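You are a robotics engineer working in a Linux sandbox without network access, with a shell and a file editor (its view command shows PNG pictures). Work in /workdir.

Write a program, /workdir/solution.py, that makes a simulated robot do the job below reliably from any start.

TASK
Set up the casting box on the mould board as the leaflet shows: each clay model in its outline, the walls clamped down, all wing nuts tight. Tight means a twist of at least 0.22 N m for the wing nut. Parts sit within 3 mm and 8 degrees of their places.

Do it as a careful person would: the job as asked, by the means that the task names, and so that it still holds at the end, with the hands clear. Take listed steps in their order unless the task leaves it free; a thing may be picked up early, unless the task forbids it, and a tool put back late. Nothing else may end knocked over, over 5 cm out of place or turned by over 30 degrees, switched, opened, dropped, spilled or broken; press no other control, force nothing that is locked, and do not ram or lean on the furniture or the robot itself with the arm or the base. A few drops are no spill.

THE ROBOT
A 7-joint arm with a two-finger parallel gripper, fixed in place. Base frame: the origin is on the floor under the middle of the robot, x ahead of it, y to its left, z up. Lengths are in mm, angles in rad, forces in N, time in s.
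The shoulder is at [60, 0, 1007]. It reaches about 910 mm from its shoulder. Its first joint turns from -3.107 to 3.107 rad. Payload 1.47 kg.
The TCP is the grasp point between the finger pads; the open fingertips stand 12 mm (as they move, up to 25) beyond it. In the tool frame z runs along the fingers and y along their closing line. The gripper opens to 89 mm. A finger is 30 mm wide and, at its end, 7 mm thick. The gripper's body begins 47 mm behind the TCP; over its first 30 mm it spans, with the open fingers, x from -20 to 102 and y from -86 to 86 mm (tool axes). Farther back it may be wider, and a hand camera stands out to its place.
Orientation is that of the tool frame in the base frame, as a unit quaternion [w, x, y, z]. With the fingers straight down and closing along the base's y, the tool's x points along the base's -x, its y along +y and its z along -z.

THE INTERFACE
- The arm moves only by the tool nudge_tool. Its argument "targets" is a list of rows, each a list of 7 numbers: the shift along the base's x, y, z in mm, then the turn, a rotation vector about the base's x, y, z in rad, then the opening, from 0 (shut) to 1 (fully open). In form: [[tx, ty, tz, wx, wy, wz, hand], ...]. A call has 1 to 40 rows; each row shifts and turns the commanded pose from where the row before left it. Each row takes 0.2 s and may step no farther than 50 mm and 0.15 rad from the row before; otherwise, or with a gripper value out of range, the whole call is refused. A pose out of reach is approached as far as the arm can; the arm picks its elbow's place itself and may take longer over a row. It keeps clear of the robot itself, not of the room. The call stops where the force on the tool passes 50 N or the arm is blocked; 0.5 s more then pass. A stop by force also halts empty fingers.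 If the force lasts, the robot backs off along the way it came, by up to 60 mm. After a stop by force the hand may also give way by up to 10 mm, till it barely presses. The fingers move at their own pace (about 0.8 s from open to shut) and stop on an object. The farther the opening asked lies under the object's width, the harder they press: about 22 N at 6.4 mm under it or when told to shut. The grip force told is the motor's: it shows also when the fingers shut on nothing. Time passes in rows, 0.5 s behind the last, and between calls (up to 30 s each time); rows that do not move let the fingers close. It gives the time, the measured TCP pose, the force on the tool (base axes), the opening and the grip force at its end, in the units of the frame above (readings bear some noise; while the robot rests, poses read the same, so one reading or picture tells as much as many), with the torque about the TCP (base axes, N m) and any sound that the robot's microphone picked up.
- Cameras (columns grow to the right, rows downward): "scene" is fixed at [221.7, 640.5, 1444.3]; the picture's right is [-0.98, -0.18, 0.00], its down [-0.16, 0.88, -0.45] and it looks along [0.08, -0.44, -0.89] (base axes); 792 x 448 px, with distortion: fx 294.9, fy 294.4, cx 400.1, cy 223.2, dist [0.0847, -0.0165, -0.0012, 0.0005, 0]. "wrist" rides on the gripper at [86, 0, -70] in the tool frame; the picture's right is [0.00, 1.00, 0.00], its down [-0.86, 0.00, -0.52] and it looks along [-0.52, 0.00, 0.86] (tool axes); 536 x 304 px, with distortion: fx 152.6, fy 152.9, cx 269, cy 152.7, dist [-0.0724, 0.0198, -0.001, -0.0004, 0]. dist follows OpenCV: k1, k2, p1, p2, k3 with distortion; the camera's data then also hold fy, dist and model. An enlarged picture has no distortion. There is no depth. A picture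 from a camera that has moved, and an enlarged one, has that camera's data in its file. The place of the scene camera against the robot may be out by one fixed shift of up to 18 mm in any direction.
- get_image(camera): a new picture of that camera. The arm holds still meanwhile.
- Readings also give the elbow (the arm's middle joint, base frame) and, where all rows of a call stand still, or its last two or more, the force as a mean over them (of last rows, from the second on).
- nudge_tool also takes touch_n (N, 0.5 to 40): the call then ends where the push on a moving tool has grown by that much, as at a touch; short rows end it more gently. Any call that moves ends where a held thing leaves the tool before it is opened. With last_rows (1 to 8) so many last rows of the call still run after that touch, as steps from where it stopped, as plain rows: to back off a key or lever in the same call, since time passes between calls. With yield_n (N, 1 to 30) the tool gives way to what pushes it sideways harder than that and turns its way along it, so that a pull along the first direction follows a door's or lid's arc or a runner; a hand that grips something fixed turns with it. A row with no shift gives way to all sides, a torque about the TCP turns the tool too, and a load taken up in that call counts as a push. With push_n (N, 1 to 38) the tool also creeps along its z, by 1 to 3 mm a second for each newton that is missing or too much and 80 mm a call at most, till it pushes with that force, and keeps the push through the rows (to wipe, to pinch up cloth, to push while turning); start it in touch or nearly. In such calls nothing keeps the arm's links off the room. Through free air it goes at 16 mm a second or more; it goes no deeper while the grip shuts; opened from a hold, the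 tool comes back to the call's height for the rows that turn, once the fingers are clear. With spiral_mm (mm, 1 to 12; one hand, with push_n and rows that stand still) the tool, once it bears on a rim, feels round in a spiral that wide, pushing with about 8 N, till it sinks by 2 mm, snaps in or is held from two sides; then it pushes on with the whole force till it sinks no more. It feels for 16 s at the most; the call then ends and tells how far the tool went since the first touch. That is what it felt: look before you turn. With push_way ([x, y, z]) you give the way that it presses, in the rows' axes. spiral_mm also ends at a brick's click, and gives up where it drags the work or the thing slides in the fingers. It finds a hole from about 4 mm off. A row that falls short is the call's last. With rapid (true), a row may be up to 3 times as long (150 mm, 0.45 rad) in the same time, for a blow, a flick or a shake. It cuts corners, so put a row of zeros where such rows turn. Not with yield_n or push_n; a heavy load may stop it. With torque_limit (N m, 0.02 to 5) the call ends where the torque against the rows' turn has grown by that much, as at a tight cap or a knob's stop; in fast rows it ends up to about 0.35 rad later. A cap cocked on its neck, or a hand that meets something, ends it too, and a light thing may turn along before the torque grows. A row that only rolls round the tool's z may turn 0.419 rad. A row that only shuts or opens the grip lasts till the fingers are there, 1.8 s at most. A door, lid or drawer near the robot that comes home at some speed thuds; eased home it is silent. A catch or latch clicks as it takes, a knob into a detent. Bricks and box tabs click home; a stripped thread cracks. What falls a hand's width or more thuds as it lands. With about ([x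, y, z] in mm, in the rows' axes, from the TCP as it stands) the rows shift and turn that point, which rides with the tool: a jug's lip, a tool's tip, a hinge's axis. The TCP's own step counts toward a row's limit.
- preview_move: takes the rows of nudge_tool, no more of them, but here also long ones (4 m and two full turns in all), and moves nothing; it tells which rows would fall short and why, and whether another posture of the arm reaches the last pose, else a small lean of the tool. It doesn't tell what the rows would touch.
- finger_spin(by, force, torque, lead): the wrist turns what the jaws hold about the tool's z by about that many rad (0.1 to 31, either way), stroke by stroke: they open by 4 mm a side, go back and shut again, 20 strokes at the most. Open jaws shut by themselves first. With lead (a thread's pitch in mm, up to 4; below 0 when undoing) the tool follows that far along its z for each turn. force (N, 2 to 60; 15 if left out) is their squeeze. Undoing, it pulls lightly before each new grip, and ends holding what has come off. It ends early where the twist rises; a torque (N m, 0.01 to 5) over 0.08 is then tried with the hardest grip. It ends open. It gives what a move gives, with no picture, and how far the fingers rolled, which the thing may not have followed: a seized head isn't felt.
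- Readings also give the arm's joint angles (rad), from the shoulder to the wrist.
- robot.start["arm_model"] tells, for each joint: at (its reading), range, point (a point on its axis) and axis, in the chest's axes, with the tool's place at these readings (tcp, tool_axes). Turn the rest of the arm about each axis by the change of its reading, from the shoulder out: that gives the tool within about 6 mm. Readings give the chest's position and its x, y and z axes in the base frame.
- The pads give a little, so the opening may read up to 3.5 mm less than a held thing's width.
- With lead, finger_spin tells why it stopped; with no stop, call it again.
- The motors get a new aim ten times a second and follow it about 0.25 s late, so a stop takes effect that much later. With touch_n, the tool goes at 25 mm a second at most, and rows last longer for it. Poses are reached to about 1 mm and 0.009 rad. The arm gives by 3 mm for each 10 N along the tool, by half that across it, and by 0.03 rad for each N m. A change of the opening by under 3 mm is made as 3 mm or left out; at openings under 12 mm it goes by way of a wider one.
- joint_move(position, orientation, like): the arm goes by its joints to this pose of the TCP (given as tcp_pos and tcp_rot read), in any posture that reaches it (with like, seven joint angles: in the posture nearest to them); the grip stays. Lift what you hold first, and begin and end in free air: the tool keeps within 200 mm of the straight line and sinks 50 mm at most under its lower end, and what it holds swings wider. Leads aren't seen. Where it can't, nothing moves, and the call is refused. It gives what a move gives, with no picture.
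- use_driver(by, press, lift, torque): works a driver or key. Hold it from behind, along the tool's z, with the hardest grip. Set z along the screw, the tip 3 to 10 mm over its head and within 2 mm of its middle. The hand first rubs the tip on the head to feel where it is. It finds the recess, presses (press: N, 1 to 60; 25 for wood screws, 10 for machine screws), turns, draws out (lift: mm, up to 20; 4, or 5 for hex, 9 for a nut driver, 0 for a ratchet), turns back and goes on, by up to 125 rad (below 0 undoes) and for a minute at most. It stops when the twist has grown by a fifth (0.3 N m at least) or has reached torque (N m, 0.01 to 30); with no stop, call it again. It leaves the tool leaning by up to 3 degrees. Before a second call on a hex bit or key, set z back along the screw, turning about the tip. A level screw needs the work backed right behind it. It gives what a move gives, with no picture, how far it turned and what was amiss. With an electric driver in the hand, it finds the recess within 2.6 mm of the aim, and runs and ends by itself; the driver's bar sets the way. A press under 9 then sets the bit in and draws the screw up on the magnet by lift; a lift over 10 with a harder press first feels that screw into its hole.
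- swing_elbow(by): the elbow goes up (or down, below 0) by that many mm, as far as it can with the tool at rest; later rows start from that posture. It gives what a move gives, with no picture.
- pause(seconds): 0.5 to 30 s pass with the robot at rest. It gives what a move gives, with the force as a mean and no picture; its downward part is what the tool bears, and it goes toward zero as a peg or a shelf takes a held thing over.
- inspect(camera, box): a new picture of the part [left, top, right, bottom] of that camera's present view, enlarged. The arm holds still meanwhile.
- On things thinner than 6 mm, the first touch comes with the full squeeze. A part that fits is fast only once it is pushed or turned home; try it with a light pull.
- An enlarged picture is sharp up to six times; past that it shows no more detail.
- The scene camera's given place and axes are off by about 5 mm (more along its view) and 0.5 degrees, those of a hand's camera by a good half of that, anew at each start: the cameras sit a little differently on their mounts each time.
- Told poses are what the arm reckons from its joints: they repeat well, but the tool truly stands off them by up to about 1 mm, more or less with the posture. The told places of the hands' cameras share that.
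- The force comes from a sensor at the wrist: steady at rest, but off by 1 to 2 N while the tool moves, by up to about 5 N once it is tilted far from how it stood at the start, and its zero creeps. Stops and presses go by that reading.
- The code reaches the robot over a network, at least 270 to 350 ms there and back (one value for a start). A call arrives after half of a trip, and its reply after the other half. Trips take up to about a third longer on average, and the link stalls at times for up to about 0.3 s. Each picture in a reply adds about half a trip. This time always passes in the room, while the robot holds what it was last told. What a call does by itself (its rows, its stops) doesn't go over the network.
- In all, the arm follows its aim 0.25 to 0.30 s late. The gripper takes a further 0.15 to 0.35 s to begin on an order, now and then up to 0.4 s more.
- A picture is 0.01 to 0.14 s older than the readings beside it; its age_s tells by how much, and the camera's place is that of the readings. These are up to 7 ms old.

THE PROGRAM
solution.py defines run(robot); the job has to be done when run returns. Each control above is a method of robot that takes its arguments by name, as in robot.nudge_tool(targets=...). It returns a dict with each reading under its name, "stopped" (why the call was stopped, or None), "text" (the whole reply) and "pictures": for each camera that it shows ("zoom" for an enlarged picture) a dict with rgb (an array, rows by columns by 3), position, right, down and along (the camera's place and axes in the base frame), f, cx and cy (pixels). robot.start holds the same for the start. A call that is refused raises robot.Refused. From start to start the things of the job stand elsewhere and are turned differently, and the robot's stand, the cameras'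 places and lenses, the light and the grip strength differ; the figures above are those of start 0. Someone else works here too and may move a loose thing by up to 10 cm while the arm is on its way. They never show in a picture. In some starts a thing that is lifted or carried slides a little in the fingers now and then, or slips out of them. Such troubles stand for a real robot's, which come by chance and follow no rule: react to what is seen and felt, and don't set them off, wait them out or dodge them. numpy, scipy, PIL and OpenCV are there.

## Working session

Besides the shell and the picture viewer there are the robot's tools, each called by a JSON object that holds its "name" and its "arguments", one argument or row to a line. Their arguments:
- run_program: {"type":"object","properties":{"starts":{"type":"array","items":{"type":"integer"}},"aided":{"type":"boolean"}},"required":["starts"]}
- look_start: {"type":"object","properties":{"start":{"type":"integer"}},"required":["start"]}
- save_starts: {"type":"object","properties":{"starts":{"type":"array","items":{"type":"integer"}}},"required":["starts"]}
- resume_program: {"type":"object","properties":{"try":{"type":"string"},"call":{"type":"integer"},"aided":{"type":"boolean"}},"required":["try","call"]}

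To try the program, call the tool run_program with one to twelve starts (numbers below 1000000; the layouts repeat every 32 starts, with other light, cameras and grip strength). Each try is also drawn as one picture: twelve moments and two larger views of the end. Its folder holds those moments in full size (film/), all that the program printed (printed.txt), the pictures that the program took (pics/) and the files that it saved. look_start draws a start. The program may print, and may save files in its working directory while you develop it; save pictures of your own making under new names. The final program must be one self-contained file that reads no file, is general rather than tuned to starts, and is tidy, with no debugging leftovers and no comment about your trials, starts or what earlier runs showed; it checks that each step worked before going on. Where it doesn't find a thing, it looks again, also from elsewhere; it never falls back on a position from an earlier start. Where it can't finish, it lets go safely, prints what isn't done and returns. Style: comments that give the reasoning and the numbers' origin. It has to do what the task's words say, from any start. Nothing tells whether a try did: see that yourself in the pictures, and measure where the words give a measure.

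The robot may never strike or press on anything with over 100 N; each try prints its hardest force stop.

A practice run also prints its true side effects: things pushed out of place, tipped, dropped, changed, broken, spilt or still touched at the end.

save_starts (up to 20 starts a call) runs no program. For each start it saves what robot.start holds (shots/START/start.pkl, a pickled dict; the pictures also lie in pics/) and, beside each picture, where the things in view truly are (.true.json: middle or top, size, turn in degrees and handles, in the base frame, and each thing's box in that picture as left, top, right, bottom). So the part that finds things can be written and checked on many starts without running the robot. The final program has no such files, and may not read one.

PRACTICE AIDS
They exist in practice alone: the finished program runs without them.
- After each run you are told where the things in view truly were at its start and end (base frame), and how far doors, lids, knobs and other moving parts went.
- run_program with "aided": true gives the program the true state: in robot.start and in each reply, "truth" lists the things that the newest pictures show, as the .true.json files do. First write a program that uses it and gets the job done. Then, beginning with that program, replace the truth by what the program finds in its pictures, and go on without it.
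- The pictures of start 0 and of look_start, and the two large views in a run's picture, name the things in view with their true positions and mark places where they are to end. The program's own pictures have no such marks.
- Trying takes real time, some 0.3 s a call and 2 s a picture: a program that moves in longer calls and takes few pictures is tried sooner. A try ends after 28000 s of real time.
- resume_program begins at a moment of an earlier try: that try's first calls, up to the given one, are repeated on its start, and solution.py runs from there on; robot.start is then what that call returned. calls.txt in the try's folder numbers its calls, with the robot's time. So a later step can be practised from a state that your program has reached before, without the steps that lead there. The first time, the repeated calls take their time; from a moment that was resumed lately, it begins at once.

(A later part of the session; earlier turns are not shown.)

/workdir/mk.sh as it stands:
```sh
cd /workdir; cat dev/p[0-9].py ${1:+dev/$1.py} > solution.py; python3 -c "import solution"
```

```bash
cd /workdir && cat dev/dbg.py dev/labc.py dev/chaos_part.py > dev/chaos.py; echo "_P={'model':0.3,'long wall':0.5,'short wall':0.5,'bar':0.5,'washer':0.5,'nut':0.65};_MAX=1;_STOP=None" >> dev/chaos.py; sh mk.sh chaos; cat dev/p5.py
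```

```text
# ---------------------------------------------------------------------------
# What stands on the table, and how the hand can take it.
# ---------------------------------------------------------------------------
# As an obstacle the leaflet is a stair, so that the hand may work close to its foot.
# The tub is given 12 mm more: it is seen from afar, and is as high as the hand's wide parts.
BULKS = {
    "leaflet": Shape([(rect(-210, 210, 126 * z / 269 - 97, 97), 0, z + 27) for z in range(0, 269, 27)], step=200),
    "tub": Shape([(oval(0, 0, 78.5), 0, 125)], step=200),
    **{name: Shape([(scale * p, 0, MODEL_THICK + relief) for p in pieces for scale, relief in ((1, 0), (0.8, RELIEF))],
                   step=50) for name, (_, pieces) in MODELS.items()},
}
ROBOT_COLUMN = Shape([(oval(0, 0, 80, sides=12), 0, 400)], step=200)
# A part that is tipped up this far, to about 30 degrees from upright, falls onto its foot.
# Tipped farther, the wrist would touch the table.
TIPPINGS = np.radians((65, 62, 59))
# For a quarter turn the hand first leans the other way; at 44 degrees the camera would touch the table.
HEAD_START, WALL_HEAD_START = np.radians((28, 40))


class Thing:
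    def __init__(self, kind, T, askew=False):
        self.kind, self.shape, self.T, self.askew = kind, SHAPES[kind], T, askew
        self.bulk = BULKS.get(kind, self.shape)
        self.long = self.shape.radius > 60
        self.placed = False
        self.bad_grasps = []    # the tool poses from which it wasn't got

    @property
    def centre(self):
        return apply(self.T, self.shape.middle)

    @property
    def foot(self):
        return apply(self.T, self.shape.vertices)[:, 2].min()

    def let_go(self, T, level):
        """Takes the pose in which it ends when it is let go at T on a level surface."""
        self.T = turned(T[:3, 3], righting(self.kind, T)) @ T
        self.T = shifted(self.T, UP * (level + RELIEF * face_down(self) - self.foot))


class Heights:
    """The highest top within a margin of each square millimetre of the table."""
    HALF = 1000

    def __init__(self, things, floor, margin):
        self.corner = floor[:2] - self.HALF
        self.map = np.full((2 * self.HALF,) * 2, floor[2], np.float32)
        prisms = [apply(T, corners) for shape, T in things for corners in shape.corners]
        for corners in sorted(prisms, key=lambda c: c[:, 2].max()):
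            hull = np.round(16 * cv2.convexHull((corners[:, :2] - self.corner).astype(np.float32))).astype(np.int32)
            top = float(max(floor[2], corners[:, 2].max()))
            cv2.fillConvexPoly(self.map, hull, top, shift=4)
            cv2.polylines(self.map, [hull], True, top, int(2 * margin), shift=4)

    def room(self, points):
        """How far the points could sink."""
        x, y = np.round(points[:, :2] - self.corner).astype(int).clip(0, 2 * self.HALF - 1).T
        return (points[:, 2] - self.map[y, x]).min()


class Bench:
    def __init__(self, board, shoulder):
        self.board, self.things, self.rack, self.clutter = board, [], [], []
        self.table = board[2, 3] - BOARD_THICK
        self.floor = np.r_[shoulder[:2], self.table]
        self.fixtures = [(BOARD, board), (PEGS, board)] + [(STUD, board @ flat(x, y, 0)) for x, y in STUDS]
        self.ground = box(BOARD.vertices, board, 0)[:, :2].astype(np.float32)

    def extend(self, points):
        """The table is known to be there where it is seen, where things have stood on it, and in between."""
        self.ground = cv2.convexHull(np.vstack([self.ground, points[:, :2]]).astype(np.float32))[:, 0]

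    def on_table(self, points, margin):
        return all(cv2.pointPolygonTest(self.ground, (float(x), float(y)), True) > margin for x, y, _ in points)

    def on_board(self, thing):
        return (np.abs(apply(inv(self.board), thing.centre)[:2]) < BOARD_HALF).all()

    def loose(self, kind=None):
        return [t for t in self.things if not t.placed and t.kind in KIT and kind in (None, t.kind)]

    def part_at(self, kind, place):
        """The part of this kind that has been put at a place on the board, or None."""
        goal = (self.board @ place)[:2, 3]
        return next((t for t in self.things if t.placed and t.kind == kind and np.linalg.norm(t.T[:2, 3] - goal) < 10),
                    None)

    def screens(self, without=None):
        return self.fixtures + [(t.shape, t.T) for t in self.things if t is not without]

    def heights(self, margin, without=None):
        things = [(t.bulk, t.T) for t in self.things if t is not without] + [(ROBOT_COLUMN, flat(*self.floor))]
        return Heights(self.fixtures + self.rack + self.clutter + things, self.floor, margin)


def closing_lines(thing):
    """Where level jaws meet the thing at two points straight across, so that it won't turn.

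    Gives frames under the middle of those points, with y along the closing line, and the widths.
    """
    points = apply(thing.T, thing.shape.point)
    for turn in np.radians(np.arange(0, 360, 5)):
        frame = flat(*thing.centre[:2], thing.foot, yaw_of(thing.T) + turn)
        x, y, _ = apply(inv(frame), points).T
        a, b = np.meshgrid(x[y > y.max() - 0.25], x[y < y.min() + 0.25])
        # Of the pairs that face each other within 5 degrees, the one nearest the thing's middle.
        middles = (a + b)[np.abs(a - b) < 0.09 * np.ptp(y)] / 2
        if len(middles) and np.ptp(y) < (55 if thing.long else 50):
            yield frame @ flat(middles[np.abs(middles).argmin()], (y.max() + y.min()) / 2, 0), np.ptp(y)


class Grasp:
    def __init__(self, thing, line, width, offset=0.0, lean=(0.0, 0.0), play=7.0):
        """offset: of the fingers along their width. lean: about tool x and y. play: of each open finger."""
        self.width, self.gap = width, width + 2 * play
        self.least, self.margin = width - 4, 2    # the narrowest sound grip, and the least room beside a finger
        T = line @ FINGERS_DOWN @ pose(turn=(*lean, 0)) @ pose((offset, 0, -tip_length(width)))
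        lowest = apply(T, finger_points(round(width), round(self.gap)))[:, 2].min()
        self.T = shifted(T, UP * (line[2, 3] + tip_height(thing) - lowest))
        self.hold = inv(self.T) @ thing.T    # the thing's pose in the tool frame
        self.way = UP    # from where the hand comes
        # Narrow grips through the thing's middle, with the middle of the pads, hold best.
        astray = np.linalg.norm(line[:2, 3] - thing.centre[:2])
        self.cost = width / 20 + astray / 4 + abs(offset) / thing.shape.radius * 2 + (7 - play) / 4

    def is_like(self, T):
        """Whether the jaws close within 30 mm and 0.3 rad of where they do with the tool at T."""
        return np.linalg.norm(self.T[:3, 3] - T[:3, 3]) < 30 and abs(self.T[:3, 1] @ T[:3, 1]) > np.cos(0.3)


def tip_height(thing):
    """How far over a thing's foot the fingertips end."""
    if thing.kind == "nut":
        return 3.0 if upright(thing) else 0.6    # a lying nut's lower wing is only 4 mm high
    if "wall" in thing.kind:
        return 30.0 if upright(thing) else 2.4    # above the rack's ribs
    if thing.kind in MODELS and not upright(thing):
        return 2.0 - RELIEF if face_down(thing) else 7.0
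    return 1.2 if thing.kind == "washer" else 2.0


def upright(thing):
    return lean_of(thing.T) < 0.7    # a nut's balance point, on the rim of its foot, is at 40 degrees


def on_edge(thing):
    return "wall" in thing.kind and upright(thing)


def dipping(thing):
    return thing.kind == "nut" and lean_of(thing.T) > np.pi / 2 + NUT_DIP / 2


def face_down(thing):
    return thing.kind in MODELS and lean_of(thing.T) > 0.75 * np.pi


def placing_grasps(thing):
    """Upright grasps from which the thing can go straight to its place."""
    if thing.kind == "nut":
        return hub_grasps(thing)
    # Long things are held a little toward the camera's end, which brings a slot or hole into its view.
    offsets = {"long wall": [15], "short wall": [15], "bar": [25]}.get(thing.kind, [0, 5, -5, 10, -10])
    return [Grasp(thing, line, width, offset, play=play) for line, width in closing_lines(thing)
            for offset in offsets for play in (7, 4)]


def hub_grasps(nut):
    """Grasps across a standing nut's hub, with its wings between the fingers: so it can't twist out of them."""
    return [Grasp(nut, flat(*nut.T[:2, 3], nut.foot, yaw_of(nut.T) + half), 2 * NUT_HUB, play=play)
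            for half in (0, np.pi) for play in (7, 4)]


def tipping_grasps(thing):
    """Grasps from which a lying thing is tipped up about the closing line, the camera's side rising.

    What needs a full quarter turn is taken with the hand leaning the other way, and so with a finger's corner.
    """
    if face_down(thing):
        return [Grasp(thing, line, width, 2, (0, -HEAD_START), play)
                for line, width in closing_lines(thing) for play in (7, 4)]
    x, y, _ = thing.T[:3, 2]

    def line(along, up):
        return flat(*apply(thing.T, (along, 0, up))[:2], thing.foot, np.arctan2(-y, -x))

    if thing.kind == "nut":    # by the wing ends, with the fingers' edge 8 mm from its foot
        return [Grasp(thing, line(0, 15.5), NUT_SPAN - 0.5, 10 if dipping(thing) else 8.5, play=play)
                for play in (7, 4)]
    if "wall" in thing.kind:    # by a tab, with one finger in the slot and 2 mm from the slot's end
        tab, up = thing.shape.vertices[:, 0].max() - TAB / 2, 27.0 if thing.kind == "long wall" else 9.6
        return [Grasp(thing, line(end * tab, up), TAB, 0, (0, -WALL_HEAD_START), (SLOT - 7) / 2) for end in (1, -1)]
    # What stands on its rim is taken across its breadth, with the fingers' edge.
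    middle = flat(*thing.centre[:2], thing.foot, np.arctan2(-y, -x))
    across = apply(inv(middle) @ thing.T, thing.shape.vertices)[:, 1]
    middle = middle @ flat(0, (across.max() + across.min()) / 2, 0)
    return [Grasp(thing, middle @ flat(0, 0, 0, half), np.ptp(across), 11, play=play)
            for half in [0] + [np.pi] * (thing.kind == "washer") for play in (7, 4)]


def both_ways(along, across):
    """The turns about tool x and y that lean the hand by these angles about its closing line and across it."""
    return {(a * across, b * along) for a in (1, -1) for b in (1, -1)}


def fetching_grasps(thing, along, across):
    """Any square grasps that lean by these angles."""
    lines, grasps = list(closing_lines(thing)), []
    if thing.kind == "nut" and not upright(thing):
        # Along its axis a lying nut is 21 mm wide, or 16 where the jaws meet only one wing and turn it.
        x, y, _ = thing.T[:3, 2]
        lines += [(flat(*thing.centre[:2], thing.foot, np.arctan2(y, x) + side * np.pi / 2), 18.5 + 2 * dipping(thing))
                  for side in (1, -1)]
    for line, width in lines:
        for lean in both_ways(along, across):
            if thing.long:
                offsets = [0, 40, -40] + [75, -75] * bool(across)
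            else:    # a leaning finger reaches down with one corner only, so the thing is taken 3 mm from that
                offsets = [13 * np.sign(lean[1])] if along else [0, 6, -6, 12, -12]
            grasps += [Grasp(thing, line, width, offset, lean, play) for offset in offsets for play in (6, 3.5)]
    return grasps


def rough_grasps(thing, along, across):
    """Grasps of any part that stands out, for what lies hemmed in or askew: it may turn as the jaws shut."""
    points, grasps = apply(thing.T, thing.shape.point), []
    stations, turns = (range(-90, 91, 15), (0, 180)) if thing.long else ([0], range(0, 360, 15))
    for station, turn in itertools.product(stations, np.radians(turns)):
        frame = flat(*thing.centre[:2], 0, yaw_of(thing.T) + turn) @ flat(station, 0, 0)
        x, y, z = (local := apply(inv(frame), points))[np.abs(local[:, 0]) < 25].T
        for tips in np.arange(z.min() + 1, z.max() - 3.5, 3):    # the pads need 3.5 mm to hold
            upper = z > tips - 1
            middle = [(v[upper].max() + v[upper].min()) / 2 for v in (x, y)]
            line, width = frame @ flat(*middle, tips - tip_height(thing)), np.ptp(y[upper])
            # Sides that don't face each other at one height tend to spring out of the jaws.
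            skew = abs(z[upper][y[upper].argmax()] - z[upper][y[upper].argmin()]) / max(width, 4) * thing.askew
            for lean, play in itertools.product(both_ways(along, across), (5, 2)):
                for offset in [12 * np.sign(lean[1])] if along else [0] if thing.long else (0, 8, -8, 13, -13):
                    grasps.append(Grasp(thing, line, width, offset, lean, play))
                    grasps[-1].least, grasps[-1].margin = 3.0, 0
                    grasps[-1].cost += 30 / (z.max() - tips) + 2 * min(skew, 1)
    turn = righting(thing.kind, thing.T)
    if thing.askew and np.linalg.norm(turn) < 0.7:    # so far the hand can tilt with it
        tilt = turned(thing.centre, -turn)
        for grasp in rough_grasps(Thing(thing.kind, inv(tilt) @ thing.T), along, across):
            grasp.T, grasp.way = tilt @ grasp.T, tilt[:3, 2]
            grasps.append(grasp)
    return grasps
```

{"name": "run_program", "arguments": {
  "starts": [69],
  "aided": true
}}

```text
start 69: the program ran to its end; ended at 2508 s after 1019 calls; force stops 0; side effects: none; picture: runs/033_start69/film.png
truly, at the start (base frame, mm): owl model middle [662.0, -322.0, 749.0], turned -150.0 degrees; bear model middle [384.0, -467.0, 749.0], turned -123.0 degrees; pig model middle [341.0, -295.0, 748.0], turned -130.0 degrees; paw model middle [622.0, -114.0, 748.0], turned -103.0 degrees; heart model middle [474.0, -345.0, 748.0], turned 49.0 degrees; leaf model middle [376.0, -406.0, 748.0], turned -101.0 degrees; long mould wall middle [369.0, 254.0, 772.0], turned -92.0 degrees; short mould wall middle [277.0, 257.0, 772.0], turned -92.0 degrees; clamp bar middle [517.0, 267.0, 746.0], turned 98.0 degrees; long mould wall middle [415.0, 253.0, 772.0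], turned -92.0 degrees; short mould wall middle [323.0, 256.0, 772.0], turned -92.0 degrees; clamp bar middle [684.0, 329.0, 746.0], turned 101.0 degrees; thick washer middle [368.0, -222.0, 744.0], turned -98.0 degrees; thick washer middle [635.0, -28.0, 744.0], turned 115.0 degrees; thick washer middle [553.0, -304.0, 744.0], turned 102.0 degrees; thick washer middle [443.0, -419.0, 744.0], turned -141.0 degrees
truly, at the end (base frame, mm): owl model middle [472.0, 10.0, 767.0], turned -90.0 degrees; bear model middle [472.0, -50.0, 767.0], turned -90.0 degrees; pig model middle [472.0, -110.0, 766.0], turned -90.0 degrees; paw model middle [409.0, 9.0, 766.0], turned -90.0 degrees; heart model middle [407.0, -50.0, 766.0], turned -91.0 degrees; leaf model middle [407.0, -110.0, 766.0], turned -90.0 degrees; long mould wall middle [512.0, -50.0, 778.0], turned 90.0 degrees; short mould wall middle [439.0, 50.0, 778.0], turned 180.0 degrees; clamp bar middle [440.0, -150.0, 810.0], turned 0.0 degrees; long mould wall middle [368.0, -49.0, 778.0], turned 90.0 degrees; short mould wall middle [440.0, -150.0, 778.0], turned -180.0 degrees; clamp bar middle [441.0, 50.0, 810.0], turned 0.0 degrees; thick washer middle [322.0, 51.0, 820.0], turned -11.0 degrees; thick washer middle [558.0, 49.0, 820.0], turned 29.0 degrees; thick washer middle [557.0, -150.0, 820.0], turned 111.0 degrees; thick washer middle [322.0, -150.0, 820.0], turned -135.0 degrees
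```

{"name": "run_program", "arguments": {
  "starts": [71,72,73,74,75,76],
  "aided": true
}}

```text
start 71: the program ran to its end; ended at 1667 s after 657 calls; force stops 0; side effects: none; picture: runs/034_start71/film.png
truly, at the start (base frame, mm): owl model middle [746.0, 125.0, 749.0], turned 41.0 degrees; bear model middle [606.0, 142.0, 749.0], turned -103.0 degrees; pig model middle [704.0, 56.0, 748.0], turned -161.0 degrees; paw model middle [537.0, 100.0, 748.0], turned 57.0 degrees; heart model middle [664.0, -4.0, 748.0], turned 10.0 degrees; leaf model middle [733.0, -88.0, 748.0], turned 163.0 degrees; long mould wall middle [193.0, 511.0, 772.0], turned -19.0 degrees; short mould wall middle [163.0, 424.0, 772.0], turned -19.0 degrees; clamp bar middle [303.0, 604.0, 746.0], turned -41.0 degrees; long mould wall middle [208.0, 554.0, 772.0], turned -19.0 degrees; short mould wall middle [178.0, 467.0, 772.0], turned -19.0 degrees; clamp bar middle [417.0, 608.0, 746.0], turned -51.0 degrees; thick washer middle [627.0, 444.0, 744.0], turned 121.0 degrees; thick washer middle [466.0, 59.0, 744.0], turned 132.0 degrees; thick washer middle [575.0, -31.0, 744.0], turned 118.0 degrees; wing nut middle [849.0, 150.0, 748.0], turned -26.0 degrees
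truly, at the end (base frame, mm): owl model middle [433.0, 377.0, 767.0], turned -45.0 degrees; bear model middle [475.0, 334.0, 767.0], turned -45.0 degrees; pig model middle [518.0, 292.0, 766.0], turned -45.0 degrees; paw model middle [389.0, 331.0, 766.0], turned -46.0 degrees; heart model middle [430.0, 287.0, 766.0], turned -45.0 degrees; leaf model middle [460.0, 243.0, 771.0], turned 122.0 degrees; long mould wall middle [504.0, 362.0, 778.0], turned 135.0 degrees; short mould wall middle [524.0, 241.0, 778.0], turned -135.0 degrees; clamp bar middle [383.0, 382.0, 810.0], turned -135.0 degrees; long mould wall middle [402.0, 260.0, 778.0], turned 135.0 degrees; short mould wall middle [382.0, 382.0, 778.0], turned -135.0 degrees; clamp bar middle [524.0, 240.0, 810.0], turned -135.0 degrees; thick washer middle [466.0, 465.0, 820.0], turned -97.0 degrees; thick washer middle [607.0, 324.0, 820.0], turned 79.0 degrees; thick washer middle [441.0, 157.0, 820.0], turned 137.0 degrees; thick washer middle [299.0, 298.0, 820.0], turned 155.0 degrees

start 72: the program ran to its end; ended at 826 s after 318 calls; force stops 0; side effects: none; picture: runs/034_start72/film.png
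truly, at the start (base frame, mm): owl model middle [561.0, 405.0, 749.0], turned 89.0 degrees; bear model middle [368.0, 155.0, 749.0], turned 16.0 degrees; pig model middle [520.0, 195.0, 748.0], turned 179.0 degrees; paw model middle [557.0, 126.0, 748.0], turned -43.0 degrees; heart model middle [464.0, 38.0, 748.0], turned 89.0 degrees; leaf model middle [654.0, 368.0, 748.0], turned 149.0 degrees; long mould wall middle [52.0, 536.0, 772.0], turned -45.0 degrees; short mould wall middle [-13.0, 471.0, 772.0], turned -45.0 degrees; clamp bar middle [97.0, 676.0, 746.0], turned -41.0 degrees; long mould wall middle [84.0, 569.0, 772.0], turned -45.0 degrees; short mould wall middle [19.0, 504.0, 772.0], turned -45.0 degrees; clamp bar middle [227.0, 813.0, 746.0], turned -61.0 degrees; thick washer middle [440.0, 553.0, 744.0], turned 18.0 degrees; thick washer middle [412.0, 197.0, 744.0], turned 90.0 degrees; thick washer middle [708.0, 306.0, 744.0], turned 65.0 degrees; thick washer middle [667.0, 131.0, 744.0], turned -125.0 degrees
truly, at the end (base frame, mm): owl model middle [292.0, 447.0, 767.0], turned -45.0 degrees; bear model middle [334.0, 405.0, 767.0], turned -45.0 degrees; pig model middle [376.0, 362.0, 766.0], turned -45.0 degrees; paw model middle [247.0, 402.0, 766.0], turned -45.0 degrees; heart model middle [288.0, 359.0, 766.0], turned -45.0 degrees; leaf model middle [330.0, 317.0, 766.0], turned 135.0 degrees; long mould wall middle [260.0, 331.0, 778.0], turned -45.0 degrees; short mould wall middle [-13.0, 471.0, 772.0], turned -45.0 degrees; clamp bar middle [97.0, 676.0, 746.0], turned -41.0 degrees; long mould wall middle [367.0, 438.0, 778.0], turned -45.0 degrees; short mould wall middle [364.0, 355.0, 808.0], turned -120.0 degrees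; clamp bar middle [227.0, 813.0, 746.0], turned -61.0 degrees; thick washer middle [440.0, 553.0, 744.0], turned 18.0 degrees; thick washer middle [412.0, 197.0, 744.0], turned 90.0 degrees; thick washer middle [708.0, 306.0, 744.0], turned 65.0 degrees; thick washer middle [667.0, 131.0, 744.0], turned -125.0 degrees
LOST short wall no pig is to be found

start 73: the program ran to its end; ended at 779 s after 305 calls; force stops 0; side effects: none; picture: runs/034_start73/film.png
truly, at the start (base frame, mm): owl model middle [393.0, -115.0, 749.0], turned 137.0 degrees; bear model middle [243.0, -228.0, 749.0], turned -109.0 degrees; pig model middle [336.0, -210.0, 748.0], turned 179.0 degrees; paw model middle [605.0, -65.0, 748.0], turned -151.0 degrees; heart model middle [483.0, -363.0, 748.0], turned 141.0 degrees; leaf model middle [550.0, -322.0, 748.0], turned -175.0 degrees; long mould wall middle [328.0, 367.0, 772.0], turned -88.0 degrees; short mould wall middle [236.0, 363.0, 772.0], turned -88.0 degrees; clamp bar middle [606.0, 328.0, 746.0], turned 92.0 degrees; long mould wall middle [374.0, 368.0, 772.0], turned -88.0 degrees; short mould wall middle [282.0, 365.0, 772.0], turned -88.0 degrees; clamp bar middle [488.0, 354.0, 746.0], turned -119.0 degrees; thick washer middle [575.0, 125.0, 744.0], turned -132.0 degrees; thick washer middle [471.0, -167.0, 744.0], turned 87.0 degrees; thick washer middle [467.0, -282.0, 744.0], turned -139.0 degrees; thick washer middle [545.0, -41.0, 744.0], turned 148.0 degrees
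truly, at the end (base frame, mm): owl model middle [421.0, 110.0, 767.0], turned -89.0 degrees; bear model middle [423.0, 50.0, 767.0], turned -90.0 degrees; pig model middle [422.0, -9.0, 766.0], turned -90.0 degrees; paw model middle [359.0, 110.0, 766.0], turned -90.0 degrees; heart model middle [357.0, 50.0, 766.0], turned -90.0 degrees; leaf model middle [358.0, -9.0, 766.0], turned -90.0 degrees; long mould wall middle [469.0, 51.0, 778.0], turned -90.0 degrees; short mould wall middle [236.0, 363.0, 772.0], turned -88.0 degrees; clamp bar middle [606.0, 328.0, 746.0], turned 92.0 degrees; long mould wall middle [318.0, 51.0, 778.0], turned 90.0 degrees; short mould wall middle [418.0, 44.0, 808.0], turned -155.0 degrees; clamp bar middle [488.0, 354.0, 746.0], turned -119.0 degrees; thick washer middle [575.0, 125.0, 744.0], turned -132.0 degrees; thick washer middle [471.0, -167.0, 744.0], turned 87.0 degrees; thick washer middle [467.0, -282.0, 744.0], turned -139.0 degrees; thick washer middle [545.0, -41.0, 744.0], turned 148.0 degrees
LOST short wall there is no free place for the camera

start 74: the program ran to its end; ended at 1245 s after 496 calls; force stops 0; side effects: none; picture: runs/034_start74/film.png
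truly, at the start (base frame, mm): owl model middle [388.0, -469.0, 749.0], turned 174.0 degrees; bear model middle [429.0, -308.0, 749.0], turned -150.0 degrees; pig model middle [519.0, -409.0, 748.0], turned 9.0 degrees; paw model middle [411.0, -207.0, 748.0], turned -22.0 degrees; heart model middle [436.0, -406.0, 748.0], turned -82.0 degrees; leaf model middle [304.0, -468.0, 748.0], turned -125.0 degrees; long mould wall middle [416.0, 336.0, 772.0], turned -108.0 degrees; short mould wall middle [329.0, 365.0, 772.0], turned -108.0 degrees; clamp bar middle [700.0, 365.0, 746.0], turned 49.0 degrees; long mould wall middle [460.0, 322.0, 772.0], turned -108.0 degrees; short mould wall middle [373.0, 351.0, 772.0], turned -108.0 degrees; clamp bar middle [542.0, 309.0, 746.0], turned 92.0 degrees; thick washer middle [277.0, 60.0, 744.0], turned 37.0 degrees; thick washer middle [560.0, -291.0, 744.0], turned -155.0 degrees; thick washer middle [296.0, -265.0, 744.0], turned 24.0 degrees; thick washer middle [631.0, -309.0, 744.0], turned -70.0 degrees
truly, at the end (base frame, mm): owl model middle [472.0, 60.0, 767.0], turned -90.0 degrees; bear model middle [473.0, 0.0, 767.0], turned -90.0 degrees; pig model middle [472.0, -59.0, 766.0], turned -90.0 degrees; paw model middle [409.0, 60.0, 766.0], turned -91.0 degrees; heart model middle [406.0, 0.0, 766.0], turned -90.0 degrees; leaf model middle [408.0, -59.0, 766.0], turned -90.0 degrees; long mould wall middle [368.0, 0.0, 778.0], turned -90.0 degrees; short mould wall middle [439.0, 100.0, 778.0], turned -180.0 degrees; clamp bar middle [700.0, 365.0, 746.0], turned 49.0 degrees; long mould wall middle [512.0, 1.0, 778.0], turned -90.0 degrees; short mould wall middle [440.0, -100.0, 778.0], turned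 -180.0 degrees; clamp bar middle [422.0, -353.0, 752.0], turned 109.0 degrees; thick washer middle [277.0, 60.0, 744.0], turned 37.0 degrees; thick washer middle [560.0, -291.0, 744.0], turned -155.0 degrees; thick washer middle [296.0, -265.0, 744.0], turned 24.0 degrees; thick washer middle [631.0, -309.0, 744.0], turned -70.0 degrees
LOST bar too many steps

start 75: the program crashed; ended at 797 s after 302 calls; force stops 0; side effects: none; picture: runs/034_start75/film.png
truly, at the start (base frame, mm): owl model middle [652.0, 389.0, 749.0], turned -133.0 degrees; bear model middle [410.0, 136.0, 749.0], turned 111.0 degrees; pig model middle [517.0, 249.0, 748.0], turned 135.0 degrees; paw model middle [692.0, 255.0, 748.0], turned -106.0 degrees; heart model middle [240.0, 294.0, 748.0], turned 166.0 degrees; leaf model middle [475.0, 95.0, 748.0], turned 167.0 degrees; long mould wall middle [46.0, 644.0, 772.0], turned -48.0 degrees; short mould wall middle [-23.0, 583.0, 772.0], turned -48.0 degrees; clamp bar middle [137.0, 731.0, 746.0], turned 142.0 degrees; long mould wall middle [80.0, 675.0, 772.0], turned -48.0 degrees; short mould wall middle [11.0, 614.0, 772.0], turned -48.0 degrees; clamp bar middle [325.0, 715.0, 746.0], turned -47.0 degrees; thick washer middle [655.0, 61.0, 744.0], turned 28.0 degrees; thick washer middle [443.0, 591.0, 744.0], turned -7.0 degrees; thick washer middle [713.0, 347.0, 744.0], turned -121.0 degrees; thick washer middle [575.0, 78.0, 744.0], turned -119.0 degrees
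truly, at the end (base frame, mm): owl model middle [291.0, 518.0, 767.0], turned -45.0 degrees; bear model middle [334.0, 476.0, 767.0], turned -45.0 degrees; pig model middle [376.0, 434.0, 766.0], turned -45.0 degrees; paw model middle [247.0, 473.0, 766.0], turned -45.0 degrees; heart model middle [287.0, 430.0, 766.0], turned -45.0 degrees; leaf model middle [331.0, 388.0, 766.0], turned 135.0 degrees; long mould wall middle [363.0, 504.0, 778.0], turned -45.0 degrees; short mould wall middle [241.0, 524.0, 778.0], turned -135.0 degrees; clamp bar middle [137.0, 731.0, 746.0], turned 142.0 degrees; long mould wall middle [261.0, 402.0, 778.0], turned -45.0 degrees; short mould wall middle [382.0, 382.0, 778.0], turned -135.0 degrees; clamp bar middle [323.0, 740.0, 746.0], turned -54.0 degrees; thick washer middle [655.0, 61.0, 744.0], turned 28.0 degrees; thick washer middle [443.0, 591.0, 744.0], turned -7.0 degrees; thick washer middle [713.0, 347.0, 744.0], turned -121.0 degrees; thick washer middle [575.0, 78.0, 744.0], turned -119.0 degrees
solution.py:514: RuntimeWarning: invalid value encountered in sqrt
  return np.sqrt(55.0 ** 2 - (gap / 2 - 8.9) ** 2) - 30.0
Traceback (most recent call last):
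  File "solution.py", line 2330, in run
    try: _run(_Spy(robot))
         ~~~~^^^^^^^^^^^^^
  File "solution.py", line 2408, in _run
    if not _try(j,kind,place) and kind not in MODELS:
           ~~~~^^^^^^^^^^^^^^
  File "solution.py", line 2375, in _try
    try: j.persist(j.install,kind,place);return True
         ~~~~~~~~~^^^^^^^^^^^^^^^^^^^^^^
  File "solution.py", line 2342, in _persist
    if step(*arguments): return
       ~~~~^^^^^^^^^^^^
  File "solution.py", line 2276, in g
    pre=(s.hold,a[0].T.copy() if a and hasattr(a[0],'kind') else None);r=f(s,*a,**k);after(s,r,pre,*a,**k);return r
                                                                         ~^^^^^^^^^^
  File "solution.py", line 2166, in install
    grasp, goal = self.plan(thing) or (None, None)
                  ~~~~~~~~~^^^^^^^
  File "solution.py", line 1716, in plan
    return self.choose(thing, tipping_grasps(thing))
                              ~~~~~~~~~~~~~~^^^^^^^
  File "solution.py", line 1197, in tipping_grasps
    return [Grasp(thing, middle @ flat(0, 0, 0, half), np.ptp(across), 11, play=play)
            ~~~~~^^^^^^^^^^^^^^^^^^^^^^^^^^^^^^^^^^^^^^^^^^^^^^^^^^^^^^^^^^^^^^^^^^^^
  File "solution.py", line 1118, in __init__
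    lowest = apply(T, finger_points(round(width), round(self.gap)))[:, 2].min()
                      ~~~~~~~~~~~~~^^^^^^^^^^^^^^^^^^^^^^^^^^^^^^^
  File "solution.py", line 539, in finger_points
    return np.vstack([box_points(*box, 3.0) for gap in gaps for box in finger_boxes(gap)])
                      ~~~~~~~~~~^^^^^^^^^^^
  File "solution.py", line 519, in box_points
    axes = [np.linspace(a, b, int(abs(b - a) / step) + 2) for a, b in (x, y, z)]
                              ~~~^^^^^^^^^^^^^^^^^^^
ValueError: cannot convert float NaN to integer

start 76: the program ran to its end; ended at 1926 s after 780 calls; force stops 0; side effects: none; picture: runs/034_start76/film.png
truly, at the start (base frame, mm): owl model middle [422.0, -397.0, 749.0], turned -69.0 degrees; bear model middle [542.0, -192.0, 749.0], turned 72.0 degrees; pig model middle [572.0, -447.0, 748.0], turned -53.0 degrees; paw model middle [437.0, -144.0, 748.0], turned -34.0 degrees; heart model middle [662.0, -271.0, 748.0], turned 18.0 degrees; leaf model middle [800.0, -251.0, 748.0], turned 151.0 degrees; long mould wall middle [472.0, 387.0, 772.0], turned -82.0 degrees; short mould wall middle [381.0, 375.0, 772.0], turned -82.0 degrees; clamp bar middle [612.0, 397.0, 746.0], turned -94.0 degrees; long mould wall middle [518.0, 393.0, 772.0], turned -82.0 degrees; short mould wall middle [427.0, 381.0, 772.0], turned -82.0 degrees; clamp bar middle [668.0, 459.0, 746.0], turned -88.0 degrees; thick washer middle [711.0, 177.0, 744.0], turned 96.0 degrees; thick washer middle [432.0, -75.0, 744.0], turned -6.0 degrees; thick washer middle [377.0, -250.0, 744.0], turned -92.0 degrees; thick washer middle [723.0, -54.0, 744.0], turned 120.0 degrees
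truly, at the end (base frame, mm): owl model middle [573.0, 160.0, 767.0], turned -90.0 degrees; bear model middle [572.0, 101.0, 767.0], turned -90.0 degrees; pig model middle [572.0, 41.0, 766.0], turned -90.0 degrees; paw model middle [509.0, 159.0, 766.0], turned -90.0 degrees; heart model middle [507.0, 99.0, 766.0], turned -90.0 degrees; leaf model middle [508.0, 40.0, 766.0], turned 90.0 degrees; long mould wall middle [469.0, 100.0, 778.0], turned -90.0 degrees; short mould wall middle [540.0, 200.0, 778.0], turned 180.0 degrees; clamp bar middle [540.0, 0.0, 810.0], turned -180.0 degrees; long mould wall middle [612.0, 99.0, 778.0], turned -90.0 degrees; short mould wall middle [541.0, 0.0, 778.0], turned 180.0 degrees; clamp bar middle [540.0, 200.0, 810.0], turned 0.0 degrees; thick washer middle [659.0, 200.0, 820.0], turned -85.0 degrees; thick washer middle [422.0, 200.0, 820.0], turned 9.0 degrees; thick washer middle [422.0, 0.0, 820.0], turned -75.0 degrees; thick washer middle [658.0, 0.0, 820.0], turned 180.0 degrees
```

```bash
cd /workdir; python3 dev/ev.py 033 034
```

```text
## 033Traceback (most recent call last):
  File "/workdir/dev/ev.py", line 5, in <module>
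    for l in open(f'runs/{run}/log.txt'):
             ~~~~^^^^^^^^^^^^^^^^^^^^^^^
FileNotFoundError: [Errno 2] No such file or directory: 'runs/033/log.txt'
```

```bash
cd /workdir && python3 dev/ev.py $(cd runs; ls -d 033* 034*) | cut -c1-220; cat dev/lh.sh
```

```text
## 033_start69
72 pig [122 7 48] p(z758 l90 m1.06) F:jaws shut to 46 mm,  p(z760 l90 m0.84) aside p(z758 l90 m0.85) F:pig slipped out of f p(z758 l90 m0.9) stood p(z745 l0 m1.3) OK
209 leaf [161 -17 38] l(z745 l0 m1.32) F:a finger met somethi l(z745 l0 m1.31) OK
262 long wall [-8 -1 109] l(z776 l99A m0.96) <777] t99> aside l(z771 l0 m1.21) long wall [-178 32 73] l(z772 l3A m1.14) <773] t3> aside l(z765 l0 m1.26) OK
444 short wall [-151 -4 124] s(z744 l90 m1.32) aside s(z744 l90 m1.25) stood s(z744 l90 m1.25) F:jaws shut to 0 mm, s s(z744 l90 m1.25) stood s(z765 l0 m1.33) OK
543 bar [-63 95 136] b(z790 l23A m0.8) <790] t23> aside b(z745 l0 m1.32) F:bar slipped out of f b(z745 l0 m1.31) OK
634 washer [-54 167 122] w(z750 l90 m1.11) stood w(z743 l0 m1.22) OK
758 nut [286 147 40] n(z750 l0 m1.11) OK
794 nut [356 -55 114] F:robot refused a move n(z747 l90 m1.06) shove n(z747 l90 m1.11) nut [194 -88 113] n(z761 l121A m1.0) F:nut slipped out of f n(z747 l90 m1.0) stood n(z750 l0 m1.19) OK
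892 nut [272 -146 36] n(z747 l90 m1.09) stood n(z750 l0 m1.15) OK
975 the nut slipped out of the finger n(z747 l90 m1.07) stood n(z750 l0 m1.15) OK
## 034_start71
171 short wall [-142 4 126] s(z744 l90 m1.32) F:a finger met somethi s(z744 l90 m1.31) F:a finger met somethi s(z744 l90 m1.32) aside s(z744 l90 m1.18) stood s(z765 l0 m1.32) OK
285 bar [-180 63 136] b(z756 l5A m1.17) <756] t5> aside b(z745 l0 m1.36) OK
354 washer [158 2 122 ] w(z750 l90 m1.1) aside w(z743 l0 m1.26) aside w(z743 l0 m1.28) OK
474 nut [261 -14 114] n(z747 l90 m1.2) nut [313 -25 113] n(z747 l90 m1.21) nut [337 36 36] n(z747 l90 m1.26) stood n(z750 l0 m1.08) OK
609 the jaws shut to 11 mm, the nut m n(z747 l90 m1.21) nut [307 52 35] n(z750 l0 m1.18) OK
## 034_start72
105 the jaws shut to 0 mm, the leaf m l(z746 l0 m1.21) OK
169 short wall [100 15 125] NOTFOUND m0.94 s(z772 l0 m1.2) NOTFOUND m0.77 F:arm fell short F:arm fell short NOTFOUND m0.94 NOTFOUND m0.78 F:no pig is to be foun LOST stray [56 18 49] 90 [804, 813] away 45
## 034_start73
91 the jaws shut to 0 mm, the pig me p(z745 l0 m1.32) OK
154 leaf [169 81 52 ] l(z745 l0 m1.3) OK
190 long wall [-71 75 94] l(z765 l88A m0.97) <765] t88> aside l(z771 l0 m1.17) OK
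286 short wall [26 24 125] F:there is no free pla F:there is no free pla F:there is no free pla F:there is no free pla F:there is no free pla F:there is no free pla LOST stray [-312 -154 15 ] 0 [746, 798] away 1
## 034_start74
56 bear [111 44 48] b(z764 l0 m1.29) OK
92 pig [150 -9 48 ] p(z746 l0 m1.36) OK
217 short wall [-302 -46 73 ] s(z762 l90 m1.25) stood s(z766 l0 m1.34) OK
268 bar [-62 106 136] b(z796 l32A m0.83) <797] t33> F:a finger met somethi b(z794 l25A m0.95) <796] t34> F:a finger met somethi b(z746 l0 m1.12) F:arm fell short b(z746 l0 m1.33) F:arm fell short b(z795 l33A m0.99) <796]
## 034_start75
80 paw [309 131 37] p(z745 l0 m1.3) OK
145 long wall [-15 71 79] l(z762 l90 m1.24) aside l(z771 l0 m1.15) OK
237 short wall [-178 -18 73] s(z765 l0 m1.34) OK
268 a finger met something on the way b(z745 l0 m1.34) bar [-118 138 153] b(z745 l180 m1.22)
## 034_start76
43 owl [423 -52 39] o(z746 l0 m1.32) OK
148 leaf [160 61 37] l(z751 l180 m1.36) F:arm fell short l(z751 l180 m1.35) stood l(z746 l0 m1.31) OK
238 long wall [-136 -48 95] l(z771 l91A m0.93) <771] t90> aside l(z744 l90 m1.23) stood l(z766 l0 m1.28) OK
357 bar [-280 75 41] b(z746 l0 m1.33) F:arm fell short b(z746 l0 m1.34) F:arm fell short b(z746 l0 m1.34) F:arm fell short b(z746 l0 m1.33) aside b(z746 l0 m1.33) OK
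471 washer [145 173 105] w(z744 l0 m1.28) OK
508 washer [-99 -118 122] w(z762 l0 m1.21) OK
547 washer [149 -113 122] w(z744 l0 m1.25) OK
620 nut [264 110 36] n(z747 l90 m1.16) aside n(z747 l90 m1.18) aside n(z747 l90 m1.12) stood n(z750 l0 m1.09) OK
736 nut [100 -117 124 ] n(z747 l90 m1.1) stood n(z750 l0 m1.09) OK
# sh dev/lh.sh RUN FROM TO : very compact log
awk -v a=$2 -v b=$3 '$1>=a && $1<=b' runs/$1/log.txt | grep -vE " lower -?[0-9]| hold | seated | sits | cal |survey" | sed -E 's/^ *([0-9]+) +[0-9]+ /\1 /; s/ polar.*//; s/ r [0-9]+$//; s/(stood \[[^]]*\]).*/\1/; s/the commanded pose is now the measured one//; s/nudge_tool//; s/ +/ /g; s/([0-9][0-9])\.[0-9]([] ])/\1\2/g' | cut -c1-130
```

```bash
cd /workdir && cat dev/p4.py | sed -n 60,312p
```

```text
    boards: the board's pose as each picture shows it without a correction.
    """
    start = flat(*np.mean([T[:3, 3] for T in boards], axis=0), yaw_of(boards[0]))
    matches = []
    for picture, T in zip(pictures, boards):
        points = apply(T, OUTLINES.point)
        uv, normals, weight = picture.find_edges(points, OUTLINES.tangent @ T[:3, :3].T, 0.6, lines=True)
        good = (weight > 0.3) & picture.shows(points, 4)
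        matches.append((picture, OUTLINES.point[good], uv[good],
                        normals[good] / picture.pixels_per_mm(points[good])[:, None]))

    def unpack(x):
        return pose(x[:3], x[3:6]), stepped(start, x[6:], np.eye(3))

    def misses(x):
        correction, board = unpack(x)
        out = []
        for picture, points, uv, normals in matches:
            picture.correct(correction)
            out.append(((picture.project(apply(board, points)) - uv) * normals).sum(1))
        return np.concatenate(out)

    # The board lies level: its two tilts stay at 0.
    free = np.delete(np.eye(12), (9, 10), axis=1) * ([1] * 3 + [0.01] * 3 + [1] * 3 + [0.01])
    solution = optimize.least_squares(lambda x: misses(free @ x), np.zeros(10), loss="soft_l1", f_scale=0.3)
    return (*unpack(free @ solution.x), np.sqrt(np.mean(misses(free @ solution.x) ** 2)))


# ---------------------------------------------------------------------------
# Finding things that rest on a level surface: their outlines are matched against
# a plan view of the pictures' edges, and the best matches are fitted in full.
# ---------------------------------------------------------------------------
PLAN_STEP = 1.5


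class Rest:
    """One way for a shape to rest on a surface at z = 0, centred on the z axis."""

    def __init__(self, kind, turn=np.eye(4), period=2 * np.pi, level=None, prop=0.0):
        """period: the turn about the vertical after which it looks the same.

        level: the height of the edges to match, if it isn't that of most edges that show from above.
        prop: the height of a bump that it rocks on.
        """
        shape, R = SHAPES[kind], turn[:3, :3]
        x, y, _ = apply(turn, shape.middle)
        self.T = shifted(turn, (-x, -y, prop - apply(turn, shape.vertices)[:, 2].min()))
        self.tilt = 0.003 + prop / shape.radius / 2
        if level == 0:
            edges = np.flatnonzero(shape.point[:, 2] < 0.1)
        else:
            edges = shape.edges_from(apply(inv(self.T), (1, 2, 5000)))
            edges = edges[np.maximum(shape.face_a[edges] @ R[2], shape.face_b[edges] @ R[2]) > 0.05]
        points, tangents = apply(self.T, shape.point[edges]), shape.tangent[edges] @ R.T
        self.level = 2 * round(np.median(points[:, 2]) / 2) if level is None else level
        near = (np.abs(points[:, 2] - self.level) < 8) & (np.abs(tangents[:, 2]) < 0.7)
        self.points = points[near] @ (1, 1j, 0)
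        self.ways = np.exp(2j * np.angle(tangents[near] @ (1, 1j, 0)))
        # Turns are tried so finely that the outline's tips move by 3 mm.
        self.yaws = np.linspace(0, period, int(period * np.abs(self.points).max() / 3) + 1, endpoint=False)


def shadow(things, eye, frame, half, step=PLAN_STEP, rim=1.5):
    """The cells of a plan view that things cover as seen from the eye, with a rim round them."""
    mask = np.zeros([int((2 * h + 0.01) / step) + 1 for h in half[::-1]], np.uint8)
    to_frame = inv(frame)
    eye = apply(to_frame, eye)
    for shape, T in things:
        for corners in shape.corners:
            corners = apply(to_frame @ T, corners)
            flattened = eye[:2] + (corners - eye)[:, :2] * eye[2] / (eye[2] - corners[:, 2:]).clip(20)
            cv2.fillConvexPoly(mask, cv2.convexHull(np.round((flattened + half) / step).astype(np.int32)), 1)
    return cv2.dilate(mask, np.ones((2 * round(rim / step) + 1,) * 2, np.uint8)) > 0


def edge_field(pictures, frame, half, known):
    """The edges on a frame's plane as complex numbers: strength from 0 to 1, and twice their direction."""
    total, weights = 0, 1e-9
    for picture in pictures:
        tone, scale = plan_view(picture, picture.tone, frame, half, PLAN_STEP)
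        gx, gy = (cv2.Sobel(tone, -1, i, 1 - i, scale=1 / 8) for i in (1, 0))
        field = ((gy - 1j * gx) ** 2).sum(2)
        strength = np.sqrt(np.abs(field)) + 1e-6
        # Where pictures overlap, the one with the finest pixels counts most.
        weight = scale ** 4 * ~shadow(picture.screens + known, picture.eye, frame, half)
        total, weights = total + weight * field / strength / (strength + 0.3), weights + weight
    return ndimage.gaussian_filter(total / weights, 0.8).astype(np.complex64)


class Search:
    """Looks for shapes on the plane of a frame, within half (x, y) of its origin, beside the known things."""

    def __init__(self, pictures, frame, half, known):
        self.pictures, self.frame, self.half = pictures, frame, np.array(half, float)
        # What lies under the plane is background.
        self.known = [(shape, T) for shape, T in known if apply(T, shape.vertices)[:, 2].max() > frame[2, 3] + 1]
        self.spectra = {}

    def matches(self, rest, keep):
        """The poses at which the outline matches best, with their scores."""
        if rest.level not in self.spectra:
            field = edge_field(self.pictures, self.frame @ flat(0, 0, rest.level), self.half, self.known)
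            self.spectra[rest.level] = fft.fft2(field, [fft.next_fast_len(n) for n in field.shape])
        spectrum = self.spectra[rest.level]
        best, best_yaw = np.zeros(spectrum.shape, np.float32), np.zeros(spectrum.shape, np.float32)
        for yaw in rest.yaws:
            cells = np.round(-rest.points * np.exp(1j * yaw) / PLAN_STEP)
            template = np.zeros_like(spectrum)
            np.add.at(template, (cells.imag.astype(int) % best.shape[0], cells.real.astype(int) % best.shape[1]),
                      np.conj(rest.ways * np.exp(2j * yaw)) / len(cells))
            score = fft.ifft2(fft.fft2(template) * spectrum).real
            best_yaw[score > best] = yaw
            best = np.maximum(best, score)
        found = []
        for _ in range(keep):
            _, score, _, (x, y) = cv2.minMaxLoc(best)
            place = flat(*(PLAN_STEP * np.array((x, y)) - self.half), 0, best_yaw[y, x])
            found.append((score, self.frame @ place @ rest.T))
            # A long thing also matches all along itself.
            axes = int(max(6, rest.points.real.max() / 2.5) / PLAN_STEP), int(5 / PLAN_STEP)
            cv2.ellipse(best, (x, y), axes, float(np.degrees(best_yaw[y, x])), 0, 360, 0, -1)
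        return [(score, T) for score, T in found if score > 0.08]

    def find(self, kind, rests, keep):
        """The best matches of a kind of thing, as (merit, fitted pose, the picture that shows it best).

        The merit adds half the match's score to the fit's support: the true thing gets 0.8 to 1.3.
        """
        shape, fits = SHAPES[kind], []
        for rest in rests:
            for score, T in self.matches(rest, keep):
                picture = max(self.pictures, key=lambda p: len(shape.edges_seen(T, p, self.known)) ** 2
                              * p.pixels_per_mm(T[:3, 3]))
                fit = refine(shape, T, [picture], (5, 5, 0.3 + 20 * rest.tilt, rest.tilt, rest.tilt, 0.2),
                             screens=self.known, reaches=(3.5, 2.5, 1.8, 1.2, 0.8, 0.6))
                place = fit.T @ inv(rest.T)
                T = flat(*place[:2, 3], self.frame[2, 3], yaw_of(place)) @ rest.T
                # A thing of which less than half is in view can't be told from a look-alike.
                in_view = min(1, 2 * fit.count / len(shape.edges_from(apply(inv(T), picture.eye))))
                fits.append((fit.support * in_view + score / 2, T, picture))
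        return fits


@functools.lru_cache(32)
def coloured(picture, name, slack=0.0):
    """1 where a pixel is nearer to the named colour than to any other, give or take slack.

    Brightness counts little, as shade changes it twenty times more than it changes the hue.
    """
    r, g, b = np.moveaxis(2 * np.log(picture.tone / picture.white), -1, 0)
    distances = {key: np.sqrt((r - g - red) ** 2 + (b - g - blue) ** 2 + (((r + g + b) / 3 - bright) / 20) ** 2)
                 for key, (red, blue, bright) in COLOURS.items()}
    return (distances[name] <= np.min(list(distances.values()), axis=0) + slack).astype(np.float32)


def colour_share(picture, kind, T, screens):
    """How much of a part at T has its kind's colour in the picture."""
    points = apply(T, SHAPES[kind].inner)
    points = points[picture.sees(points, screens)]
    return picture.sample(coloured(picture, kind, 0.05), picture.project(points)[None]).mean() if len(points) else 0


class Patches:
    """Where plan views show a kind's colour that the known things don't account for.

    A cell counts for the thing if it has the colour and against it if it hasn't. It doesn't count if it
    lies off the table, or in a thing that looks alike, or in another thing that might hide the one sought.
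    """

    def __init__(self, kind, pictures, frame, half, ground, alike, others):
        self.shape, self.frame, self.half, self.views = SHAPES[kind], frame, np.array(half, float), []
        self.step = np.clip(max(half) / 120, 0.5, PLAN_STEP)
        for picture in pictures:
            colour, seen = plan_view(picture, coloured(picture, kind), frame, half, self.step)
            eye = picture.eye
            telling = (seen > 0) & self.shadow(ground + others, eye) & ~self.shadow(alike + picture.screens, eye, 3)
            # Blur and glints rob a thing of colour more often than they lend it to its surroundings.
            self.views.append((eye, np.where(colour > 0.5, 1, (self.shadow(others, eye) - 1) / 2) * telling))

    def shadow(self, things, eye, rim=0):
        return shadow(things, eye, self.frame, self.half, self.step, rim)

    def spots(self):
        """The middles of the patches, those nearest to the thing's size first."""
        size, found = 0.6 * np.prod(np.sort(np.ptp(self.shape.vertices, axis=0))[1:]) / self.step ** 2, []
        for _, cells in self.views:
            _, _, stats, middles = cv2.connectedComponentsWithStats(ndimage.binary_opening(cells > 0).astype(np.uint8))
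            found += zip(np.abs(np.log(stats[1:, cv2.CC_STAT_AREA] / size)), middles[1:] * self.step - self.half)
        return [apply(self.frame, (*middle, 0)) for misfit, middle in sorted(found, key=lambda f: f[0]) if misfit < 2.3]

    def covered(self, T):
        """The counts of the cells that the thing covers at T."""
        return np.concatenate([cells[self.shadow([(self.shape, T)], eye)] for eye, cells in self.views])

    def fit(self, reach):
        """The pose, with its middle within reach (x, y, z) of the frame's origin, that covers the patches best."""
        def unpack(x):
            return self.frame @ pose(x[:3], Rotation.from_euler("ZYX", x[3:]).as_rotvec()) @ pose(-self.shape.middle)

        bounds = [(-limit, limit) for limit in (*reach, np.pi, np.pi / 2, np.pi)]
        return unpack(optimize.differential_evolution(lambda x: -self.covered(unpack(x)).sum(), bounds, maxiter=100,
                                                      tol=0, polish=False, seed=0).x)


def peg_tone(picture, name, T):
    """How bright the brighter of a model's peg places is against its surroundings, with the model's frame at T."""
    ring = np.c_[oval(0, 0, 1, sides=12), np.zeros(12)]

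    def tone(place, radius):
        pixels = picture.project(apply(T, (*place, 0) + radius * ring))
        return np.median(picture.sample(picture.tone, pixels[None]).mean(2))

    return max(tone(place, 1.2) / tone(place, 5) for place in PEG_PLACES[name])


# A nut that lies on its side rolls onto one wing, by 14.7 degrees. One that has fallen
# may also lie on both wing tips and the hub's rim, with its axis dipping by 32.7 degrees.
NUT_DIP = 0.57
RESTS = {name: [Rest(name, period=np.pi if name == "leaf" else 2 * np.pi)] for name in MODELS}
RESTS.update({
    "long wall": [Rest("long wall", period=np.pi)],
    "short wall": [Rest("short wall", period=np.pi)],
    "bar": [Rest("bar", period=np.pi)],
    "washer": [Rest("washer", period=0)],
    "nut": [Rest("nut", pose(turn=(0, roll, 0)) @ STANDING) for roll in (0.257, -0.257)]
           + [Rest("nut", period=np.pi, level=16),    # midway between the tops of hub and wings
              Rest("nut", pose(turn=(NUT_DIP, 0, 0)) @ STANDING)],
    "leaflet": [Rest("leaflet", flat(0, 0, 0, yaw), np.pi, level=0) for yaw in (0, np.pi)],
    "tub": [Rest("tub", period=0, level=0)],
})
# Further ways in which a part may lie after a fall.
OVERTURNED = pose((0, 0, MODEL_THICK), (0, np.pi, 0))
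FALLEN = {name: [Rest(name, OVERTURNED, prop=RELIEF)] for name in MODELS}
FALLEN.update({kind: [Rest(kind, flat(0, 0, 0, yaw) @ STANDING, np.pi) for yaw in (0, np.pi)]
               for kind in ("long wall", "short wall")})
FALLEN["washer"] = [Rest("washer", STANDING, np.pi, level=16)]
# A nut may also stand on its wings, from where it has to be toppled.
AWKWARD = {"nut": [Rest("nut", OVERTURNED, np.pi, level=18)]}


def righting(kind, T):
    """The turn that brings a part at T to its nearest rest.

    The more work a rest leaves to do, the farther away it counts: by 0.5 rad if fallen, by 1.2 on a rim.
    """
    twins = [(1, 1, 1), (-1, -1, 1)] + [(1, 1, -1)] * (kind in ("bar", "washer"))
    rests = RESTS[kind] + FALLEN.get(kind, []) * (kind != "washer")
    ups = [(rest.T[2, :3] * twin, 0.5 * (rest not in RESTS[kind])) for rest in rests for twin in twins]
    ups += [(unit(T[2, :3] * (1, 1, 0)), 1.2)] * (kind in (*MODELS, "washer"))
    up, _ = min(ups, key=lambda up: np.arccos(np.clip(T[2, :3] @ up[0], -1, 1)) + up[1])
    up = T[:3, :3] @ up
    return unit(np.cross(up, UP)) * np.arccos(min(up[2], 1))
```

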